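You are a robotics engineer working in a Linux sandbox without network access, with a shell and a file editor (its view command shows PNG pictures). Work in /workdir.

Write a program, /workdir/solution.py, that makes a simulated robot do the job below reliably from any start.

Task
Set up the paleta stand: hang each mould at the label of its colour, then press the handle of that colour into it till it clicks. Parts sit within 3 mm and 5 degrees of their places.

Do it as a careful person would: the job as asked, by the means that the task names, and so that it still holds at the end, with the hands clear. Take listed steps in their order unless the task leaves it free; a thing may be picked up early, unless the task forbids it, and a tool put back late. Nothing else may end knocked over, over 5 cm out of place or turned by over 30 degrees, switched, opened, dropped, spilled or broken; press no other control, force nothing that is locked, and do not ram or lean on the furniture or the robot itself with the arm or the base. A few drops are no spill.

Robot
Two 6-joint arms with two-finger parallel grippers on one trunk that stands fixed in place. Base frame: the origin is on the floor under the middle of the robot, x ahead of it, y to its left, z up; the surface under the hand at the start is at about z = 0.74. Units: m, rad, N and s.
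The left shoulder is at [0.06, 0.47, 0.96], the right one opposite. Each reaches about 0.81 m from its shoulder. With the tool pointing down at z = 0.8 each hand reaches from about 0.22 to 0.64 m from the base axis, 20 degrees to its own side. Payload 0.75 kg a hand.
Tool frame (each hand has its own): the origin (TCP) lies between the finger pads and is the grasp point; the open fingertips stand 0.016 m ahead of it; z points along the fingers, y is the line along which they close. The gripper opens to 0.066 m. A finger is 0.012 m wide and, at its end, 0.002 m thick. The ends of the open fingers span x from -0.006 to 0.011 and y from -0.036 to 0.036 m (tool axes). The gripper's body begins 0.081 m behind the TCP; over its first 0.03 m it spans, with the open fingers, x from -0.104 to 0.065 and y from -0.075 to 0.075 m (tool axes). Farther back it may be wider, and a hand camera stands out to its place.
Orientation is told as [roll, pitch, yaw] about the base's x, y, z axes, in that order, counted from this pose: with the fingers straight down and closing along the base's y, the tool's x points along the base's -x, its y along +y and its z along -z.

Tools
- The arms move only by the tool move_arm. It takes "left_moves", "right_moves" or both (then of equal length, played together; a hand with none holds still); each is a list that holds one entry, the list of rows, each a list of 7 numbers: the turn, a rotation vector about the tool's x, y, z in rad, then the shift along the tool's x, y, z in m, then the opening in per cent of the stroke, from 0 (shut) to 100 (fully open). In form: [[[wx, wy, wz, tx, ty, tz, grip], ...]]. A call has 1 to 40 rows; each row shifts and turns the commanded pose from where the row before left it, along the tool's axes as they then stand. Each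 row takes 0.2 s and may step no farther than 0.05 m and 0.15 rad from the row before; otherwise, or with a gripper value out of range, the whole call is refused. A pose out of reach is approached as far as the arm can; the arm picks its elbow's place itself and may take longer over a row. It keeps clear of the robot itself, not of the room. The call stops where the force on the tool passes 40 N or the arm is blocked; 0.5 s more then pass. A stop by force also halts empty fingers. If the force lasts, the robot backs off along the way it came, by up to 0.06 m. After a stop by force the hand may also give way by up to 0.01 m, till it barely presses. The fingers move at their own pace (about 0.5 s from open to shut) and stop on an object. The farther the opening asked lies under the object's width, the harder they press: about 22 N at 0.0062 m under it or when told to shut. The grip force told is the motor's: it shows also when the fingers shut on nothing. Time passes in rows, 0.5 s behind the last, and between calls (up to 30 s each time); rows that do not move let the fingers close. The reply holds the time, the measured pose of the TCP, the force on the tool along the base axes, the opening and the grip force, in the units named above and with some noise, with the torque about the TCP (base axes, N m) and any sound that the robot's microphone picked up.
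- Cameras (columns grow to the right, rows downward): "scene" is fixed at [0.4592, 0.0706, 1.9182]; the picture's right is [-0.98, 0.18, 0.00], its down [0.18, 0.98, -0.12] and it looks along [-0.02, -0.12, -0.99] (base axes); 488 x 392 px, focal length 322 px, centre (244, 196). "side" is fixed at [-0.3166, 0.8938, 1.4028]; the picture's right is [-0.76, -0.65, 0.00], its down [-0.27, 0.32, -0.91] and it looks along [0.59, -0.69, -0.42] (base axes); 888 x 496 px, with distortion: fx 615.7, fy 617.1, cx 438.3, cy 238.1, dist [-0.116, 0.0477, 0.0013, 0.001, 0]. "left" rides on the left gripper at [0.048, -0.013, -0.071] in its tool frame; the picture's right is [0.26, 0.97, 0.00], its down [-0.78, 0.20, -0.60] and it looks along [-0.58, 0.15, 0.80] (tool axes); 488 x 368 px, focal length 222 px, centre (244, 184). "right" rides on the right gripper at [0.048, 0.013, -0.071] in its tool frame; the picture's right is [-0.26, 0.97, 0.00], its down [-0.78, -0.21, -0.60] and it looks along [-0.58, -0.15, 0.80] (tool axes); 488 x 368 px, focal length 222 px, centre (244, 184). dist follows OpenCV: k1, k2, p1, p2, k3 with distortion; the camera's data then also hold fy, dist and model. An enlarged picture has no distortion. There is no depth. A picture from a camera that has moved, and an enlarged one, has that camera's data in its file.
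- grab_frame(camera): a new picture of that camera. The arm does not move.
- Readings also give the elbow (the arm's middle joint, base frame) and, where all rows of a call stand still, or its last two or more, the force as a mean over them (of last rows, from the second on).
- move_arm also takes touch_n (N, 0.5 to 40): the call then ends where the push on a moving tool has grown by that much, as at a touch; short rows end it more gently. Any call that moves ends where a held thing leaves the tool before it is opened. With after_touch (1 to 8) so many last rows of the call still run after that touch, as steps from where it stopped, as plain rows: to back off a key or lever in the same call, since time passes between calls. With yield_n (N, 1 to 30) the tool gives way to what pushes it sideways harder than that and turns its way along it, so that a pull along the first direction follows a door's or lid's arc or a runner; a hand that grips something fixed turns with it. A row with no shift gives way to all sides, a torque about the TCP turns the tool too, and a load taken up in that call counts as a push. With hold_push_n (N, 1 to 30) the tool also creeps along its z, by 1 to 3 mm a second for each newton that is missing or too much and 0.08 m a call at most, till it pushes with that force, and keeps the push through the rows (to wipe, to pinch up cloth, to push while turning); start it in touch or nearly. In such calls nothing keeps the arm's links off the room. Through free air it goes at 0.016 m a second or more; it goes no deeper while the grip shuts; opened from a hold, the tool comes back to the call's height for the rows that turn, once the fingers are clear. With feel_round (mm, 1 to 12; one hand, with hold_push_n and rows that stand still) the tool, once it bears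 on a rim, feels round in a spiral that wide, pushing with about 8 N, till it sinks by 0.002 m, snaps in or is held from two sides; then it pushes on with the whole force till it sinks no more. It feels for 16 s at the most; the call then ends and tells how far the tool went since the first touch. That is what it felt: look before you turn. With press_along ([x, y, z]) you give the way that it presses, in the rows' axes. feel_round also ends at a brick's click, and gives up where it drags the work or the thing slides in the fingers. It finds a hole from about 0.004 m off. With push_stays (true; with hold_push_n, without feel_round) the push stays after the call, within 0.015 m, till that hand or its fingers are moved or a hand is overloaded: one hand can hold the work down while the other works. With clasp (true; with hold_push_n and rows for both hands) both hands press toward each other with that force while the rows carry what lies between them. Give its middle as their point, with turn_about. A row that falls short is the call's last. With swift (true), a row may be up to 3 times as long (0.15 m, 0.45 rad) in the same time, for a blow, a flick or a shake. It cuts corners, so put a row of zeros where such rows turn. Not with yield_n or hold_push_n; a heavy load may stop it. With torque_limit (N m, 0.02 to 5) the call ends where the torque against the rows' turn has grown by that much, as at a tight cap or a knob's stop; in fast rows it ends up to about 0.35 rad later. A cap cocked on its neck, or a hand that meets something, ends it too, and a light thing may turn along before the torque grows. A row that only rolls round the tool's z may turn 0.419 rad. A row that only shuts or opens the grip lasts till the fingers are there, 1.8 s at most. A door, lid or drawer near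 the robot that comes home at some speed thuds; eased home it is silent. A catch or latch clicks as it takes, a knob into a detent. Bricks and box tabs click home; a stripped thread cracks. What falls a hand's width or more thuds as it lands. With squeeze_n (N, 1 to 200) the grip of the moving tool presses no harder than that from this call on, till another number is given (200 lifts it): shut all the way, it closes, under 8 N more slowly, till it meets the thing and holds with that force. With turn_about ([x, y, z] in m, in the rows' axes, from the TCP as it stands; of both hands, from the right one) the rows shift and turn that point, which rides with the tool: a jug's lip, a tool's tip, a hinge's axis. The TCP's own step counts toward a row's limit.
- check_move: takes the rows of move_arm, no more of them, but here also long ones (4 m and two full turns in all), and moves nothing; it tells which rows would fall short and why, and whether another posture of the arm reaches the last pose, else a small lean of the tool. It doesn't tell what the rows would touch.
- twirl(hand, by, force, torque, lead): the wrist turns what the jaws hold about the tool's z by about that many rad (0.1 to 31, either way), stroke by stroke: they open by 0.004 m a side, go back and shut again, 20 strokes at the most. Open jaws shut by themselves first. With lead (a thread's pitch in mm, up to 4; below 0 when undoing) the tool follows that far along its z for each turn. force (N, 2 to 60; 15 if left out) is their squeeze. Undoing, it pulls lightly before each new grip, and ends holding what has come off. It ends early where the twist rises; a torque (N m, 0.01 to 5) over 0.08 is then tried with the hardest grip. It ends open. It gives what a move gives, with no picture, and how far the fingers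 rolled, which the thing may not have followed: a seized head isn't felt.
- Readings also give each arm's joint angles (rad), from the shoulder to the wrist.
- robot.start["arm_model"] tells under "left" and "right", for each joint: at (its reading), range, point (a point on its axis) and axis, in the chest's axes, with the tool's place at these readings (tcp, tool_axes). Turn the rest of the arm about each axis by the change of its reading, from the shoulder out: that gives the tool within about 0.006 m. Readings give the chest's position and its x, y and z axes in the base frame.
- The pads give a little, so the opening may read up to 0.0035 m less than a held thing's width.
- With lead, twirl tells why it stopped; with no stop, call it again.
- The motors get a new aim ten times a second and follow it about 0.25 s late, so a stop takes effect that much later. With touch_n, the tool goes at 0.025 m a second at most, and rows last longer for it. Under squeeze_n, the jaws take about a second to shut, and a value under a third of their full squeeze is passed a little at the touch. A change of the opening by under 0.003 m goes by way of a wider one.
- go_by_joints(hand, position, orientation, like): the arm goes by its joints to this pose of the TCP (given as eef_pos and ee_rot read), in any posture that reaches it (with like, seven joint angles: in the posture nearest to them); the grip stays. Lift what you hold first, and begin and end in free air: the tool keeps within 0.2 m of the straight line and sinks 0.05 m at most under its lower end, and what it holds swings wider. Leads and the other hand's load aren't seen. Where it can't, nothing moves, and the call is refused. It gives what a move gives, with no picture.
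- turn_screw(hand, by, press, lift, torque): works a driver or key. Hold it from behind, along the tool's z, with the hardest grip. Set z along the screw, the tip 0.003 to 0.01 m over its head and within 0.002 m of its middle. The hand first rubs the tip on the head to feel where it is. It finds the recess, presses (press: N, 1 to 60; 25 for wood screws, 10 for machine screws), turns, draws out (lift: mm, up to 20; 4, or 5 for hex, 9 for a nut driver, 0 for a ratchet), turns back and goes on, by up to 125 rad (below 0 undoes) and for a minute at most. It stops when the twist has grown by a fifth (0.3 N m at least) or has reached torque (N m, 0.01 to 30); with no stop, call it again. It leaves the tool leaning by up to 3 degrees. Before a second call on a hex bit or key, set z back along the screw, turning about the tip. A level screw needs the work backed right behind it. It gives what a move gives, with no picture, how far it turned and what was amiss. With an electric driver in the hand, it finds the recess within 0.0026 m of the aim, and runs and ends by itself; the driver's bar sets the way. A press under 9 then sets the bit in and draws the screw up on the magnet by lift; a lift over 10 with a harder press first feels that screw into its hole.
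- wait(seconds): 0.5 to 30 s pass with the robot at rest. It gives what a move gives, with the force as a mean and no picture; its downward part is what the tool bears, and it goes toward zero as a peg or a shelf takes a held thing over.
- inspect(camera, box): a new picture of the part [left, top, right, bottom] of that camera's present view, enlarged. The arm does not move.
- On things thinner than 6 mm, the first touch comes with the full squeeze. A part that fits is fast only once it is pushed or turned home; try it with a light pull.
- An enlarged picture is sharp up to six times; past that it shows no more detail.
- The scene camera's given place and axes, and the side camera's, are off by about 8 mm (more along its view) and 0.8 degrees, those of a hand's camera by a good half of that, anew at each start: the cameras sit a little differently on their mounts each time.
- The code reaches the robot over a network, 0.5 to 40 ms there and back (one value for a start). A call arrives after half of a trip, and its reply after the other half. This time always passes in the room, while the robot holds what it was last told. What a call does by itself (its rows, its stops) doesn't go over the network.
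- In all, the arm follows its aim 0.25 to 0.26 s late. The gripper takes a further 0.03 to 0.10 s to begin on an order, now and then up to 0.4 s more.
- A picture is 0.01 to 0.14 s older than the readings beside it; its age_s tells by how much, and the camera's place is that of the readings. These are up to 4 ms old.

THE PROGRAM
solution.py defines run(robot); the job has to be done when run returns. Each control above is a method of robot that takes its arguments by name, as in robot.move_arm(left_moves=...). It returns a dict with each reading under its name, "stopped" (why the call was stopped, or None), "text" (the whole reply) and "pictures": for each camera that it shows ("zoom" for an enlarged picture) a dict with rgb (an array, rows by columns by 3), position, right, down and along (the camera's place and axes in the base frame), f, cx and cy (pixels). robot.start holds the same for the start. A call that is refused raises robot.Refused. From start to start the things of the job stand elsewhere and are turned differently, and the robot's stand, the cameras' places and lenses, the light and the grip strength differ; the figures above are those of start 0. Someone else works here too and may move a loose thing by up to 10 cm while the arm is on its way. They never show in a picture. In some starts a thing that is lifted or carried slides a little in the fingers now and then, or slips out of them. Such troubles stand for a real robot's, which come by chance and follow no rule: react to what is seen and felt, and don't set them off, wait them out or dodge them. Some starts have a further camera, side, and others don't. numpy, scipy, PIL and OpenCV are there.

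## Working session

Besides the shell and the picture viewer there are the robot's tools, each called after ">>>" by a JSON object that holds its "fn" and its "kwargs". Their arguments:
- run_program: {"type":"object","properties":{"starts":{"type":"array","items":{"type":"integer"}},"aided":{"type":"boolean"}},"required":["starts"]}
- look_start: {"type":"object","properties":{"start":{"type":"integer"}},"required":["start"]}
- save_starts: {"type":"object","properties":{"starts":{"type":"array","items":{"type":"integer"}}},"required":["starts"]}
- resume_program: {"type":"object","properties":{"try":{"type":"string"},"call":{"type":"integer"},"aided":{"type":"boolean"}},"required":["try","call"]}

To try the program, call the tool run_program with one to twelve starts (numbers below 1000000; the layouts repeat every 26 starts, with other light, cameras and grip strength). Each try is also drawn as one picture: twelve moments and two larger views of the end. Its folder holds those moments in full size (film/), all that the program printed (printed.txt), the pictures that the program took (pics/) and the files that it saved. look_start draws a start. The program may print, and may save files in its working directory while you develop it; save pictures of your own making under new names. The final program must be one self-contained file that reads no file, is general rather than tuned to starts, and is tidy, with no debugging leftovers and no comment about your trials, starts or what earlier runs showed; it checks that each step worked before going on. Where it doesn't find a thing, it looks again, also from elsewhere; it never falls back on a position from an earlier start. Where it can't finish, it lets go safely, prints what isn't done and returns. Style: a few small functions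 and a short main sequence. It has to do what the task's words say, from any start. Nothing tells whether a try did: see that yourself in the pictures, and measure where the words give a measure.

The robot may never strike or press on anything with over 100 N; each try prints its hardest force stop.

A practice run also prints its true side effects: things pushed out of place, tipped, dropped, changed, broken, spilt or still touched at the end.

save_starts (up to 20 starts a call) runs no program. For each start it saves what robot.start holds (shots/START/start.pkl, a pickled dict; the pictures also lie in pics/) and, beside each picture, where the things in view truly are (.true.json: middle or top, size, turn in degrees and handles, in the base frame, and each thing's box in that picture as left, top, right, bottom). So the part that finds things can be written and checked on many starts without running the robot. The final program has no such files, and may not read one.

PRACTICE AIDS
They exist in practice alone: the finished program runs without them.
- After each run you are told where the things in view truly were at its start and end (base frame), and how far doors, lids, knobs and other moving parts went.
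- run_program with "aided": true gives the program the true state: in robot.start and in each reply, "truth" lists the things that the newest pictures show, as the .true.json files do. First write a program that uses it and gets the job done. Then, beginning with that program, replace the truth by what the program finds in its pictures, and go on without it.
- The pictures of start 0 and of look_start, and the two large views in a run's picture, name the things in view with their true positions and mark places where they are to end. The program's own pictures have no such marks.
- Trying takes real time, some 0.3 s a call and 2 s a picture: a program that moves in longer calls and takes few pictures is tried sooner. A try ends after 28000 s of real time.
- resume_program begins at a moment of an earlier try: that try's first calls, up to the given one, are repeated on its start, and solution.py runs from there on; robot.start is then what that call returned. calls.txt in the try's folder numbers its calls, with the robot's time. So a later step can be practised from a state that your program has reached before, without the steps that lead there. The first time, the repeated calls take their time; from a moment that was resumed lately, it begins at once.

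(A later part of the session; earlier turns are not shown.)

```bash
cd /workdir/dev; cat i_main.py
```

```text
# ---------------------------------------------------------------- the job

def loose(world):
    """The things, other than the leaflet, that are in no hand."""
    return [thing for thing in world.things[1:] if all(thing is not arm.load for arm in world.arms)]


def due_parts(world):
    """The parts whose turn it is: the moulds, and when these hang, their handles."""
    todo = [part for part in world.parts if not part.carrier and part.troubles + part.picks < 16]
    return [p for p in todo if p.shape is MOULD] or [p for p in todo if world.moulds[p.colour].carrier]


def survey(world):
    """Checks all things in a new overview, and looks for those that are missing."""
    for arm in world.arms:
        if not arm.load:
            park(arm, world)
    picture = world.robot.grab_frame(camera="scene")["pictures"]["scene"]
    view = View(overview(world.robot, picture), world.eye.pose)
    world.set_table(*table_edges(view))
    locate(world, world.eye, View(picture), world.leaflet)
    for thing in loose(world):
        covered = thing.shape is MOULD and world.handles[thing.colour].carrier
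        if not (covered or thing.carrier and thing.pose is None):
            locate(world, world.eye, view, thing)
    for thing in loose(world):
        if thing.pose is None and not thing.carrier:
            locate(world, world.eye, view, thing)
    world.overview = view


def search(world, thing):
    """Looks with the hands for a thing, most of all where the scene camera cannot see."""
    spots = world.chance.uniform([world.front, -0.62, TABLE + 0.02], [0.7, 0.45, TABLE + 0.02], (400, 3))
    world.aim_view(world.overview, world.eye)
    unseen = world.overview.hidden(spots) | ~world.overview.inside(world.overview.project(spots))
    odds = (unseen + 0.05) * (distance(spots, world.placed()) > 0.005) + 1e-6
    for _ in range(8):
        spot = spots[world.chance.choice(len(spots), p=odds / odds.sum())]
        arm, view = peek(world, spot)
        if locate(world, arm, view, thing):
            return
        odds[view.inside(view.project(spots), 40) & ~view.hidden(spots)] *= 0.02
    raise Trouble(f"the {thing.name} is not to be seen")


def examine(world, thing):
    """Makes sure of a thing's pose by a close look."""
    if thing.pose is None:
        search(world, thing)
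    elif not thing.seen_close:
        locate(world, *peek(world, thing.middle()[:3, 3]), thing)
    if thing.pose is None:
        raise Trouble(f"the {thing.name} is not where it seemed to be")
    thing.seen_close = True


def get_ready(world):
    """Moves the arms out of the scene camera's way, finds the things, and sets the hands' cameras right."""
    for arm in world.arms:
        find_mount(arm, world.robot.start["pictures"][arm.side])
        with patiently(world):
            arm.sync(arm.joints + [0, -0.1, 0, 0, 0.1, 0])
            arm.follow([PARKED[arm.side]])
    survey(world)
    for arm in world.arms:
        latest = arm.reply
        arm.read(world.robot.start)
        look(arm, world, picture=world.robot.start["pictures"][arm.side])
        arm.read(latest)


def boxed_in(world):
    """The handles that can be reached now but could hardly be once all moulds hang."""
    hung = [(MOULD, world.seat(mould)) for mould in world.moulds.values() if not mould.carrier]

    def ease(handle, more):
        return max(rate_pick(arm, handle, GRASPS[HANDLE], world.obstacles(handle) + more).max() for arm in world.arms)

    return [handle for handle in world.handles.values() if hung and handle.pose is not None and not handle.troubles + handle.picks
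            and distance(handle.middle()[:3, 3], hung, 0.15) < 0.15 and ease(handle, hung) < min(-6, ease(handle, []) - 3)]


def next_step(world):
    """Takes one part one step nearer to its seat."""
    for arm in world.arms:
        if arm.load:
            world.task = arm.load
            with patiently(world):
                locate(world, arm, look(arm, world), world.stand)
            return deliver(arm, world)
    for world.task in (world.stand, *world.parts):
        if not world.task.carrier and world.task.troubles < 2:
            examine(world, world.task)
    early, plans = boxed_in(world), []
    for world.task in early or sorted(due_parts(world), key=lambda part: part.troubles + (0, -1, 0, 2)[min(part.picks, 3)]):
        examine(world, world.task)
        plans.append((plan(world, world.task, not early), world.task))
        if plans[-1][0].mark > -9:
            break
    way, world.task = max(plans, key=lambda item: item[0].mark - 5 * item[1].troubles)
    if not np.isfinite(way.mark):
        raise Trouble(f"the {world.task.name} cannot be grasped")
    pick(world, world.task, way)
    deliver(way.arm, world, way.rest)


def back_off(arm, world):
    """Takes a hand out from between the things, and notes whether it still holds its load."""
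    if arm.told("opening") < MM:
        arm.load = None
    if arm.load:
        arm.load.pose, arm.width = arm.tool() @ arm.grip, arm.told("opening") + MM
        lift, arm.load.pose = way_out(arm.load, world.obstacles(arm.load)), None
    else:
        lift = -BACK * arm.tool()[:3, 2]
        if not arm.opening:
            arm.set_opening(max(arm.width, arm.told("opening")) + 7 * MM)
    if room(arm, arm.joints[None], arm.opening, world.obstacles(), CLEARANCE, load_points(arm))[0] < CLEARANCE:
        arm.shift_by(lift)


def recover(world):
    for arm in world.arms:
        with patiently(world):
            back_off(arm, world)
    with patiently(world):
        survey(world)


def finish(world):
    """Lays down what the hands still hold, takes them clear, and tells what is not done."""
    for arm in world.arms:
        with patiently(world):
            if arm.load:
                set_down(arm, world)
        with patiently(world):
            park(arm, world)
    for part in world.parts:
        if not part.carrier:
            print(f"not done: the {part.name} is not in its place")


def run(robot):
    world = World(robot)
    get_ready(world)
    for _ in range(60):
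        try:
            if not due_parts(world):
                survey(world)
                if not due_parts(world):
                    break
            next_step(world)
        except (Trouble, robot.Refused, np.linalg.LinAlgError) as trouble:
            print(trouble)
            world.task.troubles += 1
            recover(world)
    finish(world)
```

```bash
cd /workdir/dev; cat g_find.py b_shapes.py
```

```text
# ---------------------------------------------------------------- finding things

def upright(height, axis=X, degrees=0):
    return shift(0, 0, TABLE + height * MM) @ turn(axis * rad(degrees))


FLAT, FIRM, LEANING = spread((0.05, 0.05, 5), (10, 10, 0.2)), spread((1.5, 1.5, 6), (6, 6, 1.5)), spread(8, (6, 6, 5))
STANCES = {
    **{shape: [(upright(0), FLAT)] for shape in (STAND, HOLDER, BOARD)},
    LEAFLET: [(upright(10, X, 59), spread((1, 1, 4), (15, 15, 3)))],
    MOULD: [*((pose, FIRM) for pose in (*RESTS[MOULD], upright(88), upright(0, X, 180), upright(25.5, X, 90))),
            (upright(19, X, 90), LEANING)],
    HANDLE: [*((pose, FIRM) for pose in (*RESTS[HANDLE], lying(HANDLE, X, 78), upright(85.5))),
             *((pose, LEANING) for pose in (lying(HANDLE, X, 90), lying(HANDLE, X, 105), lying(HANDLE, Y, 90), upright(66),
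                                            upright(66, X, 15), upright(66, Y, 15)))],
}


def paint(canvas, view, points, value, warp=lambda pixels: pixels):
    if (apply(inv(view.pose), points)[:, 2] > 0).any():
        pixels = warp(view.project(points)).clip(-4000, 4000)
        cv2.fillConvexPoly(canvas, cv2.convexHull((pixels * 16).astype(np.int32)), value, shift=4)


def evidence(world, view, thing, colour):
    """For each pixel: up to 1 where a colour shows that nothing else explains, -1 where it is plainly absent."""
    unsure = 0.85 * np.max([view.mask(other) for other in COLOURS], 0) * (colour == "teal") - 1
    for shape, pose in view.hiders:
        for solid in shape.solids:
            if apply(pose, solid)[:, 2].max() > TABLE + 0.015:
                paint(unsure, view, apply(pose, solid), -0.15)
    explained = np.zeros(unsure.shape, np.uint8)
    others = [(t, t.pose) for t in world.things if thing not in (t, t.carrier) and t.pose is not None]
    for other, pose in others + [(arm.load, arm.tool() @ arm.grip) for arm in world.arms if arm.load]:
        alike = other.colour == colour or other is world.leaflet or (other is world.stand and colour == "white")
        for points in other.shape.solids if alike else [p for p, tint in other.shape.outlines if tint == colour]:
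            paint(explained, view, apply(pose, points), 1)
    return np.where(cv2.dilate(explained, np.ones((5, 5))), np.float32(-0.15), np.maximum(2 * view.mask(colour) - 1, unsure))


def patches(world, view, image, radius, count=6):
    """The places over the table round which the most evidence lies, at most one within that radius."""
    xs, ys = np.arange(world.front, 0.95, 0.002), np.arange(world.right, world.left - 0.04, 0.002)
    points = np.stack(np.broadcast_arrays(xs[:, None], ys, TABLE + 0.03), -1)
    pixels = view.project(points)
    density = cv2.GaussianBlur(sample(image, pixels).clip(0) * view.inside(pixels), (0, 0), 0.3 * radius / 0.002)
    spots, least = [], max(0.01, 0.05 * density.max())
    while density.max() > least and len(spots) < count:
        spots.append(points.reshape(-1, 3)[density.argmax()])
        density[norm(points - spots[-1], axis=2) < 0.9 * radius] = 0
    return spots


def layers(world, thing, colour):
    """The faces and solids of a thing that show a colour (1), and those that may hide it (0), in painting order."""
    faces = [(points, 1) for points, tint in thing.shape.outlines if tint == colour]
    if not faces:
        return [(solid, 1) for solid in thing.shape.solids]
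    above = [(solid, 0) for solid in thing.shape.solids if solid[:, 2].max() > faces[0][0][0, 2] + MM]
    riders = [(apply(SEATS[part.colour], solid), 1) for part in world.riders(thing) if part.colour == colour
              for solid in part.shape.solids if solid[:, 2].min() > -0.03]
    return faces + above + riders


def stencil(view, painted, pose, warp):
    """Where a thing in this pose shows a colour (1), with a fringe in which it should not (below 0)."""
    canvas = np.zeros((69, 69), np.float32)
    for points, value in painted:
        paint(canvas, view, apply(pose, points), value, warp)
    return 1.4 * canvas - 0.4 * cv2.dilate(canvas, np.ones((5, 5)))


def candidates(world, view, thing, count=16):
    """The stances (pose and doubt), among all there are, in which a thing's colours best match the picture."""
    shape, ranked = thing.shape, []
    colours = [thing.colour] if thing.colour else [tint for _, tint in shape.outlines if tint not in (None, "white")]
    images = {colour: evidence(world, view, thing, colour) for colour in colours}
    for spot in patches(world, view, np.max(list(images.values()), 0), shape.radius):
        middle = view.project(spot)
        scale = 28 * norm(spot - view.pose[:3, 3]) / view.f / shape.radius
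        warp = np.c_[np.eye(2) * scale, 54 - middle * scale]
        crops = {colour: cv2.warpAffine(cv2.blur(image, (int(1 / scale) + 1,) * 2), warp, (109, 109), borderValue=-0.15)
                 for colour, image in images.items()}
        for stance, doubt in STANCES[shape]:
            found = []
            for angle in rad(np.arange(0, 360, 7.5)):
                pose = turn(Z * angle) @ stance
                centre = apply(pose, shape.centre)
                pose = shift(*view.on_level(middle, centre[2]) - centre) @ pose
                scores = sum(cv2.matchTemplate(crop, stencil(
                    view, layers(world, thing, colour), pose, lambda pixels: (pixels - middle) * scale + 34), cv2.TM_CCORR)
                    for colour, crop in crops.items())
                _, score, _, corner = cv2.minMaxLoc(scores)
                there = view.on_level(middle + (np.array(corner) - 20) / scale, centre[2])
                found.append((score, shift(*there - apply(pose, shape.centre)) @ pose, doubt))
            ranked += [f for k, f in enumerate(found) if f[0] > max(found[k - 1][0], found[(k + 1) % len(found)][0], 0)]
    return [item[1:] for item in sorted(ranked, key=lambda item: -item[0])[:count]]


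def merit(world, thing, found):
    """Counts outline that was found, less what is missing and how far a part would float or be sunk."""
    astray = 0
    if thing.shape in PART_POINTS:
        points = apply(found.pose, PART_POINTS[thing.shape])
        clear = distance(points, [item for item in world.obstacles() if item[0] not in PART_POINTS])
        stick = (PART_POINTS[thing.shape][:, 2] < -6 * MM) & (thing.shape is HANDLE)
        afloat = clear[stick].min() if stick.any() and found.pose[2, 2] > 0.8 else clear.min()
        astray = max(afloat, -2 * clear[~stick].min(), TABLE - points[:, 2].min(), 3 * MM)
    return found.score() - astray / MM


def detect(world, eye, view, thing):
    """Looks for a thing all over a view. Gives the best fit's merit, the fit and the stance that it started from."""
    def attempt(pose, doubt, starts):
        world.place(thing, pose, doubt)
        found = world.compare(eye, view, thing, starts)
        thing.correct(gap(thing.middle(), found.pose @ shift(*thing.shape.centre)) * [0, 0, 1, 1, 1, 0])
        return merit(world, thing, found) + 0.06 * found.found * (doubt is FIRM), found, (thing.pose, doubt)

    doubt, poses = world.doubt.copy(), [t.pose for t in world.things]
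    world.aim_view(view, eye, thing)
    stances = candidates(world, view, thing)
    if thing in world.parts and world.stand.pose is not None and (thing.shape is MOULD or world.moulds[thing.colour].carrier):
        stances.append((world.seat(thing), spread(4, 3)))
    tries = sorted((attempt(*stance, 24) for stance in stances), key=lambda t: -t[0])
    tries += [attempt(*stance, 60) for _, _, stance in tries[:3]]
    world.doubt = doubt
    for other, pose in zip(world.things, poses):
        other.pose = pose
    return max(tries, key=lambda t: t[0], default=(-np.inf, None, None))


def track(world, eye, view, thing):
    """Fits a thing where it is thought to be or, if that is plainly better, as if it had been nudged from there."""
    here, doubt = world.compare(eye, view, thing), world.doubt.copy()
    if here.share() < 0.85 and here.due > 20 and not thing.carrier:
        world.loosen(thing, spread(8, (6, 6, 2)) if thing in world.parts else FLAT)
        if eye in world.arms:
            world.loosen(eye, np.diag(np.repeat([0, 3 * MM], [6, 3]) ** 2))
        nudged_fit = world.compare(eye, view, thing)
        if nudged_fit.share() > here.share() + 0.08 and nudged_fit.score() > here.score() + 6:
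            return nudged_fit
        world.doubt = doubt
    return here


def locate(world, eye, view, thing):
    """Confirms a thing's pose in a view, or finds the thing anew, or forgets a pose that is plainly wrong.

    A part in its seat is given up only if it is plainly seen elsewhere. Tells whether the thing was seen.
    """
    here = None if thing.pose is None else track(world, eye, view, thing)
    enough = 0.45 if thing.carrier else 0.6 if thing.seen_close and eye is world.eye else 0.8
    if here is None or (here.due > 20 and here.share() < enough):
        mark, found, stance = detect(world, eye, view, thing)
        needed = 10 if here is None else max(merit(world, thing, here), 25 * bool(thing.carrier)) + 15
        plain = mark > needed and found.share() > (0.72 if thing.colour == "white" else 0.62)
        if plain and not (thing.carrier and norm(gap(thing.pose, found.pose)[3:]) < 0.02):
            thing.carrier, thing.seen_close, here = None, False, found
            world.place(thing, *stance)
    if here is not None and here.share() > 0.5 and here.found > 12:
        world.accept(eye, thing, here)
        if thing.shape is MOULD and not thing.carrier and world.in_seat(thing):
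            world.fasten(thing)
        return True
    if here is not None and here.share() < 0.4 and here.due > 30 and not thing.carrier:
        world.forget(thing)
    return False


# ---------------------------------------------------------------- the things of the job, in mm

SLOTS = dict(zip(COLOURS, (-105, -35, 35, 105)))
STAND_TOP, COLLAR = 78, 22
SEATS = {colour: shift(x * MM, 0, (STAND_TOP + COLLAR) * MM) for colour, x in SLOTS.items()}

MOULD = Shape([loft((0, 28, 15.5, 4.5), (-COLLAR, 28, 15.5, 4.5)), loft((-21, 24.05, 11.55, 4.5), (-88, 21, 8.3, 4.9))],
              [(ring(*size), None) for size in ((-1.5, 24.8, 12.3, 4.8), (-19.3, 24.7, 12.3, 4.3), (-81.7, 18.5, 5.6, 4.8))],
              throats=[ring(0, 27, 14.5), ring(-1.6, 24.8, 12.3), ring(-20, 21.8, 9.6)])
HANDLE = Shape([loft((3, 28, 15.5, 4.8), (0, 28, 15.5, 4.8)),
                loft((1, 24.6, 12.55, 6), (-4.3, 24.6, 12.55, 6), (-5.9, 23.4, 11.1, 5)),
                loft((-5, 7, 2.15, 1.7), (-60, 7, 2.15, 1.7), (-66, 4, 1.4, 1.2)),
                loft((2, 8.55, 4.2, 3), (20.05, 8.55, 4.2, 3)),
                loft((20, 8.55, 4.2, 3), (30, 12, 4.7, 4), (43, 12, 4.7, 4), (47, 9, 3.7, 3))], spacing=2.5 * MM)
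STAND = Shape([block(-150, 150, -45, 30, STAND_TOP - 2.5, STAND_TOP), block(-150, 150, -45, 45, 0, 2.5),
               block(-150, -148, -44, 29, 3, STAND_TOP - 3), block(148, 150, -44, 29, 3, STAND_TOP - 3)],
              [(ring(STAND_TOP, 25, 12.2, 4, x), None) for x in SLOTS.values()]
              + [(ring(STAND_TOP, 28, 10, 0, x, -30.3), colour) for colour, x in SLOTS.items()], 4 * MM)
HOLDER = Shape([block(-100, 100, -75, 75, 0, 10), block(-85, 85, 22, 62, 10.2, 80), block(-85, 85, -62, -22, 10.2, 80)],
               [(ring(10, 99.8, 74.8), "teal")], 5 * MM)
BOARD = Shape([block(-145, 145, -70, 70, 0, 10)], [(ring(10, 144.8, 69.8), "teal")], 5 * MM)
LEAFLET = Shape([block(-210, 210, 0, 297, -3, 0)], spacing=10 * MM)

FINGERTIP = np.array([3.3, 0, 16]) * MM
FINGER = [loft((15.9, 4.9, 0.77, 0, 3.35, 0.89), (-30, 17.7, 8.7, 0, -0.3, 13.3)),
          loft((-29, 17.5, 8.5, 0, 0, 13), (-48, 27, 11, 0, 0, 16.5), (-71, 22, 11, 0, 0, 17))]
GRIPPER_BODY = [block(-22, 22, -75, 75, -99, -71), block(-32, 32, -50, 50, -99, -81), block(30, 65, -27, 27, -90, -66),
                block(-122, -40, -26, 26, -138, -90), block(-43, 25, -25, 25, -135, -83)]
FINGERS = [Shape([solid * [1, side, 1] for solid in FINGER]) for side in (1, -1)]
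GRIPPER = Shape(GRIPPER_BODY, spacing=1)
UPPER_ARM, LOWER_ARM = (Shape([block(-45, ahead, -50, 50, -40, far)], spacing=1) for ahead, far in ((100, 340), (45, 380)))
```

```bash
cd /workdir/dev; cat d_kin.py f_world.py
```

```text
# ---------------------------------------------------------------- kinematics

SHOULDER = {"left": np.array([0.06, 0.47, 0.96]), "right": np.array([0.06, -0.47, 0.96])}
KINK, UPPER, FOREARM, HAND = 0.05955, 0.3, 0.3, 0.1997
AXES = (2, 1, 1, 2, 1, 2)
LINKS = ((0, 0, 0), (0, 0, 0), (KINK, 0, UPPER), (0, 0, FOREARM), (0, 0, 0), (0, 0, 0))
LIMITS = np.array([[-2.95, -1.7, 0.36, -2.95, -1.73, -2.95], [2.95, 1.13, 3.0, 2.95, 2.1, 2.95]])
SENSE = {"left": np.array([-1, 1, 1, -1, 1, -1]), "right": np.ones(6)}
FINGERS_DOWN = np.diag([-1.0, 1.0, -1.0])
OPEN, LEAST_OUTREACH = 0.066, 0.125
SAG = np.array([0, 56, 15, 100, 50, 0])
FRICTION, LOADED_FRICTION = np.array([2.7, 12, 7, 2, 4, 2]), np.array([0, 20, 0, 60, 0, 0])


def spin(axis, angle):
    """Poses that turn about the x, y or z axis (0, 1, 2) by these angles."""
    i, j = (axis + 1) % 3, (axis + 2) % 3
    poses = np.tile(np.eye(4), np.shape(angle) + (1, 1))
    poses[..., i, i] = poses[..., j, j] = np.cos(angle)
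    poses[..., j, i], poses[..., i, j] = np.sin(angle), -np.sin(angle)
    return poses


def chain(side, joints):
    """The frame of each joint, then that of the tool."""
    frames = [shift(*SHOULDER[side])]
    for k, (axis, link) in enumerate(zip(AXES, LINKS)):
        frames.append(frames[-1] @ shift(*link) @ spin(axis, joints[..., k]))
    return frames[1:] + [frames[-1] @ shift(0, 0, HAND)]


def jacobian(side, joints, point):
    """Turn and shift of a point that rides on the tool, for a turn of each joint."""
    frames = chain(side, joints)
    return np.array([np.r_[f[:3, a], np.cross(f[:3, a], point - f[:3, 3])] for f, a in zip(frames, AXES)]).T


def postures(side, poses):
    """The joint angles for these tool poses, with the wrist bent one way and the other; nan if out of reach."""
    wrist = poses[..., :3, 3] - HAND * poses[..., :3, 2] - SHOULDER[side]
    upper, kink = np.hypot(KINK, UPPER), np.arctan2(KINK, UPPER)
    cosine = ((wrist ** 2).sum(-1) - upper ** 2 - FOREARM ** 2) / (2 * upper * FOREARM)
    bend = np.arccos(np.where(abs(cosine) <= 1, cosine, np.nan))
    lean = np.arctan2(norm(wrist[..., :2], axis=-1), wrist[..., 2])
    q1, q3 = np.arctan2(wrist[..., 1], wrist[..., 0]), bend + kink
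    q2 = lean - np.arctan2(FOREARM * np.sin(bend), upper + FOREARM * cosine) - kink
    w = spin(1, -q2 - q3) @ spin(2, -q1) @ poses
    return np.stack([np.stack([q1, q2, q3, np.arctan2(s * w[..., 1, 2], s * w[..., 0, 2]),
                               s * np.arccos(np.clip(w[..., 2, 2], -1, 1)),
                               np.arctan2(s * w[..., 2, 1], -s * w[..., 2, 0])], -1) for s in (1, -1)])


def outreach(joints):
    """How far the wrist is from the upright axis of the shoulder. Near that axis the force reading runs wild."""
    lean, bend = joints[..., 1], joints[..., 2]
    return KINK * np.cos(lean) + UPPER * np.sin(lean) + FOREARM * np.sin(lean + bend)


def slack(side, joints, way):
    """How far from their aims weight and friction leave the joints, when they have turned this way (1 or -1)."""
    frames = chain(side, joints)
    weight = frames[-1][:3, 3] - 0.11 * frames[-1][:3, 2]
    lever = -jacobian(side, joints, weight)[5]
    return (lever * SAG - way * (FRICTION + abs(lever) * LOADED_FRICTION)) * 0.001


def miss(a, b, upward=0.7):
    """One number for how far apart two poses are, in metres; their height counts by the share upward."""
    return norm(gap(a, b) * [0.05, 0.05, 0.05, 1, 1, upward])


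class Trouble(Exception):
    """A step did not go as it should."""


class Arm:
    """One arm. Its offsets (of the six joints, then of its base) turn what it reads into where it truly is."""

    def __init__(self, robot, side):
        self.robot, self.side, self.opening = robot, side, OPEN
        self.offsets, self.way, self.bias = np.zeros(9), np.ones(6), np.zeros((2, 6))
        self.load = self.grip = self.width = self.aim = None
        self.deliveries, self.in_step, self.clicked, self.grounded = 0, False, False, False
        self.read(robot.start)
        self.looked_from = self.joints
        self.told_mount = self.mount = inv(self.tool()) @ camera_pose(robot.start["pictures"][side])

    def told(self, name):
        return np.array(self.reply[f"{self.side}_{name}"])

    def read(self, reply):
        self.reply = reply
        self.clicked |= "snap" in reply.get("text", "")
        coarse = self.told("joint angles")[[0, 1, 3, 4, 5, 6]] * SENSE[self.side]
        axes = Rotation.from_euler("xyz", self.told("ee_rot")).as_matrix() @ FINGERS_DOWN
        fine = min(postures(self.side, frame(*axes.T, self.told("eef_pos"))), key=lambda joints: norm(joints - coarse))
        self.joints = fine if abs(fine - coarse).max() < 0.05 else coarse

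    def picture(self):
        return self.robot.grab_frame(camera=self.side)["pictures"][self.side]

    def frames(self, joints):
        return [shift(*self.offsets[6:]) @ f for f in chain(self.side, joints + self.offsets[:6])]

    def tool(self):
        return self.frames(self.joints)[-1]

    def camera(self):
        return self.tool() @ self.mount

    def fingers(self, tool):
        return [(shape, tool @ shift(*Y * side * self.told("opening") / 2)) for shape, side in zip(FINGERS, (1, -1))]

    def body(self):
        frames = self.frames(self.joints)
        return [(UPPER_ARM, frames[1]), (LOWER_ARM, frames[2]), (GRIPPER, frames[-1])]

    def motion(self, point):
        """How a change of the offsets moves a point that rides on the tool."""
        return np.c_[jacobian(self.side, self.joints + self.offsets[:6], point - self.offsets[6:]), np.eye(6)[:, 3:]]

    def correct(self, step):
        self.offsets += step

    def solve(self, poses):
        """Joint readings for these tool poses, with the wrist bent one way and the other; nan if there are none."""
        joints = postures(self.side, shift(*-self.offsets[6:]) @ poses) - self.offsets[:6]
        joints[~((joints > LIMITS[0]) & (joints < LIMITS[1])).all(-1)] = np.nan
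        return joints

    def at_ease(self):
        """The aims that hold the arm where it is without pressing on anything."""
        return self.joints - slack(self.side, self.joints, 0)

    def sync(self, joints):
        """Goes to joints close by, which makes the commanded pose known."""
        pose = chain(self.side, joints)[-1]
        self.read(self.robot.go_by_joints(
            hand=self.side, position=pose[:3, 3].tolist(), like=np.insert(joints * SENSE[self.side], 2, 0).tolist(),
            orientation=Rotation.from_matrix(pose[:3, :3] @ FINGERS_DOWN).as_euler("xyz").tolist()))
        self.aim, self.in_step = joints, True
        self.check_stop()

    def check_stop(self):
        if self.reply["stopped"]:
            self.aim, self.in_step = self.joints, False
            raise Trouble(f"the {self.side} arm was stopped: {self.reply['stopped']}")

    def rows(self, aim):
        """The rows that take the joints' aims straight to these."""
        for count in itertools.count(1 + int(abs(aim - self.aim).max() / 0.2)):
            poses = chain(self.side, np.linspace(self.aim, aim, count + 1))[-1]
            steps = np.array([gap(np.eye(4), step) for step in inv(poses[:-1]) @ poses[1:]])
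            if norm(steps[:, :3], axis=1).max() < 0.149 and norm(steps[:, 3:], axis=1).max() < 0.049:
                self.aim = aim
                return [[*step, 100 * self.opening / OPEN] for step in steps.tolist()]

    def send(self, aims):
        """Moves the joints' aims through these."""
        rows = [row for aim in aims for row in self.rows(aim)]
        for first in range(0, len(rows), 40):
            self.read(self.robot.move_arm(**{f"{self.side}_moves": [rows[first:first + 40]]}))
            self.check_stop()
            astray = first + 40 >= len(rows) and abs(self.joints - self.aim).max() > 0.5
            if astray or "as far as the arm can" in self.reply["text"]:
                self.sync(self.at_ease())
                raise Trouble(f"the {self.side} arm fell short")

    def set_opening(self, opening):
        self.opening = min(opening, OPEN)
        self.send([self.aim])

    def follow(self, path):
        """Moves the joints through a path, aiming past it by what weight and friction will take."""
        aims, last = [], self.joints
        for joints in path:
            self.way = np.where(abs(joints - last) > 0.0015, np.sign(joints - last), self.way)
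            aims.append(joints - slack(self.side, joints, self.way) - np.where(self.way > 0, *self.bias))
            last = joints
        self.send(aims)

    def swing(self, path):
        """Follows a long path, at whose end the friction is no longer what it was."""
        if not self.in_step:
            self.sync(self.at_ease())
        self.bias *= 0
        self.follow(path)

    def line(self, goal, step=0.015):
        """Joint readings along the straight way to this tool pose."""
        start = self.tool()
        whole = gap(start, goal)
        count = 1 + int(max(norm(whole[:3]) / 0.1, norm(whole[3:]) / step))
        poses = np.array([nudged(start, whole * (k + 1) / count) for k in range(count)])
        path = self.solve(poses)[int(self.joints[4] + self.offsets[4] < 0)]
        if not abs(np.diff([self.joints, *path], axis=0)).max() < 0.8:
            raise Trouble(f"the {self.side} arm has no straight way")
        return path

    def creep(self, goal):
        """Goes straight to a tool pose, bit by bit so as to stop early where something is in the way."""
        for joints in self.line(goal, 0.013):
            aim, start = self.frames(joints)[-1], self.tool()
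            self.follow([joints])
            lag = gap(self.tool(), aim)[3:] * [1, 1, 0.65] @ unit(gap(start, aim)[3:])
            self.grounded = self.told("ft_force")[2] > 15
            if self.grounded:
                self.send([self.at_ease()])
            if lag > 7 * MM or self.grounded and miss(self.tool(), goal, 1) > 5 * MM:
                raise Trouble(f"something is in the {self.side} hand's way")
            error = np.clip(self.joints - joints, -0.012, 0.012)
            self.bias = np.clip(self.bias + 0.7 * error * [self.way > 0, self.way < 0], -0.015, 0.015)

    def glide(self, goal, within, upward):
        """Creeps to a tool pose, and corrects till it is within that distance of it."""
        stops = []
        for _ in range(3):
            self.creep(goal)
            stops.append(self.tool())
            if self.grounded or miss(stops[-1], goal, upward) < within:
                return
        if miss(stops[-1], goal, 1) > 3.5 * MM and max(miss(stops[0], stop, 1) for stop in stops) < 1.5 * MM:
            raise Trouble(f"something holds the {self.side} hand back")

    def feel_down(self, force):
        """Presses straight down, feeling round for the way in."""
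        self.read(self.robot.move_arm(**{f"{self.side}_moves": [[[0] * 6 + [100 * self.opening / OPEN]] * 2]},
                                      hold_push_n=force, feel_round=5, press_along=(-self.tool()[2, :3]).tolist()))
        self.aim, self.in_step = self.joints, False

    def shift_by(self, vector, step=0.015):
        self.follow(self.line(shift(*vector) @ self.tool(), step))


# ---------------------------------------------------------------- the table and what is on it

class Thing:
    """A shape with its colour and, once it has been seen, its pose."""

    def __init__(self, shape, colour=None, name=""):
        self.shape, self.colour, self.name = shape, colour, name
        self.pose = self.carrier = None
        self.seen_close, self.troubles, self.picks = False, 0, 0

    def middle(self):
        return self.pose @ shift(*self.shape.centre)

    def camera(self):
        return self.pose

    def motion(self, point):
        return lever(self.middle()[:3, 3], point)

    def correct(self, step):
        if self.pose is not None:
            self.pose = nudged(self.middle(), step) @ shift(*-self.shape.centre)


class World:
    """The arms, the scene camera and the things, with one covariance for all that is unsure about them."""

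    def __init__(self, robot):
        self.robot, self.arms, self.chance = robot, [Arm(robot, side) for side in SHOULDER], np.random.default_rng(0)
        self.stand, self.holder = Thing(STAND, None, "stand"), Thing(HOLDER, None, "holder")
        self.board, self.leaflet = Thing(BOARD, None, "board"), Thing(LEAFLET, "white", "leaflet")
        self.moulds = {colour: Thing(MOULD, colour, f"{colour} mould") for colour in COLOURS}
        self.handles = {colour: Thing(HANDLE, colour, f"{colour} handle") for colour in COLOURS}
        self.parts = [*self.moulds.values(), *self.handles.values()]
        self.things = [self.leaflet, self.stand, self.holder, self.board, *self.parts]
        self.task, self.overview = self.stand, None
        self.eye = Thing(Shape([block(-1, 1, -1, 1, -1, 1)]))
        owners = [*self.arms, self.eye, *self.things]
        ends = np.cumsum([0] + [9 if owner in self.arms else 6 for owner in owners])
        self.span = {owner: slice(a, b) for owner, a, b in zip(owners, ends, ends[1:])}
        self.doubt = np.zeros((ends[-1], ends[-1]))
        for arm in self.arms:
            self.loosen(arm, np.diag(np.r_[rad([1, 1.2, 1.2, 2.5, 2.5, 2.5]), [3 * MM] * 3] ** 2))
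        self.eye.pose = camera_pose(robot.start["pictures"]["scene"])
        self.loosen(self.eye, spread(0.6, (6, 6, 14), self.eye.pose))
        self.set_table(0.3, -0.62)

    def set_table(self, front, right):
        """Takes the table's edges; a wall may stand at its right end and a loaded table at its left."""
        self.front, self.right, self.left = front, right, right + TABLE_LENGTH
        top = TABLE / MM
        self.fixed = [(Shape([solid], spacing=1), np.eye(4)) for solid in (
            block(0, 1200, -900, 900, 600, top - 2), block(-300, 187, -630, 630, 700, 835),
            block(-60, 165, 365, 575, 830, 850), block(-60, 165, -575, -365, 830, 850),
            block(-20, 135, 400, 540, 830, 1010), block(-20, 135, -540, -400, 830, 1010),
            block(-220, -90, -60, 60, 830, 2000), block(-500, 1200, -1000, right / MM - 15, 0, 2000),
            block(200, 1200, self.left / MM + 20, 1200, 600, top + 55))]

    def on_table(self, points, margin):
        x, y = points[..., 0], points[..., 1]
        return (x > self.front + margin) & (y > self.right + margin) & (y < self.left - margin)

    def placed(self, but=None):
        """Shapes and poses of the things that stand somewhere, all but one."""
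        return [(t.shape, t.pose) for t in self.things if t is not but and t.pose is not None]

    def obstacles(self, but=None):
        return self.fixed + self.placed(but)

    def seat(self, part):
        """Where a part belongs: a mould in its slot, a handle on its mould."""
        mould = self.moulds[part.colour]
        return mould.pose if part is not mould and mould.carrier else self.stand.pose @ SEATS[part.colour]

    def in_seat(self, part):
        return self.stand.pose is not None and min(miss(part.pose @ way, self.seat(part)) for way in WAYS_ROUND) < 3.5 * MM

    def riders(self, thing):
        return [part for part in self.parts if part.carrier is thing]

    def fasten(self, part):
        """Takes a part to be in its seat, so that it goes wherever the stand goes."""
        part.carrier = self.stand
        self.place(part, self.stand.pose @ SEATS[part.colour], spread(0.6, (0.5, 0.5, 0.3), self.stand.pose), self.stand)

    def loosen(self, owner, doubt):
        """Adds to the doubt about an arm or a thing, and about all that this thing carries."""
        effect = np.eye(len(self.doubt))[:, self.span[owner]]
        for rider in self.riders(owner):
            effect[self.span[rider]] = owner.motion(rider.middle()[:3, 3])
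        self.doubt += effect @ doubt @ effect.T

    def place(self, thing, pose, doubt, by=None):
        """Gives a thing a new pose, which has that doubt of its own and shares the doubt of what it is placed by."""
        thing.pose = pose
        mixing = np.eye(len(self.doubt))
        mixing[self.span[thing]] = 0
        if by is not None:
            mixing[self.span[thing], self.span[by]] = by.motion(thing.middle()[:3, 3])
        self.doubt = mixing @ self.doubt @ mixing.T
        self.doubt[self.span[thing], self.span[thing]] += doubt
        for rider in self.riders(thing):
            self.fasten(rider)

    def forget(self, thing):
        for lost in (thing, *self.riders(thing)):
            lost.pose, lost.seen_close = None, False
        thing.carrier = None

    def relation(self, eye, thing):
        """How all that is unsure shifts a thing as one camera sees it."""
        rows = np.zeros((6, len(self.doubt)))
        rows[:, self.span[thing]], rows[:, self.span[eye]] = np.eye(6), -eye.motion(thing.middle()[:3, 3])
        return rows

    def aim_view(self, view, eye, but=None):
        """Puts the view at its camera's place, with all that may hide a thing from it."""
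        view.pose, view.hiders = eye.camera(), self.placed(but)
        for arm in self.arms if eye is self.eye else [eye]:
            view.hiders += arm.fingers(arm.tool()) + (arm.body() if eye is self.eye else [])
            if arm.load not in (None, but):
                view.hiders.append((arm.load.shape, arm.tool() @ arm.grip))

    def compare(self, eye, view, thing, starts=60):
        """Fits a thing in a view, as far from its pose as the doubts allow."""
        self.aim_view(view, eye, thing)
        rows = self.relation(eye, thing)
        return fit(view, thing.shape, thing.colour, thing.pose, rows @ self.doubt @ rows.T, starts)

    def accept(self, eye, thing, found):
        """Takes a fit as true: the cameras and the things share out the error as their doubts say."""
        rows, seen = self.relation(eye, thing), inv(eye.camera()) @ found.pose
        doubt = rows @ self.doubt @ rows.T
        gain = self.doubt @ rows.T @ inv(doubt)
        step = gain @ gap(thing.middle(), found.pose @ shift(*thing.shape.centre))
        self.doubt -= gain @ (doubt - found.doubt) @ gain.T
        for owner, span in self.span.items():
            owner.correct(step[span])
        thing.pose = eye.camera() @ seen
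```

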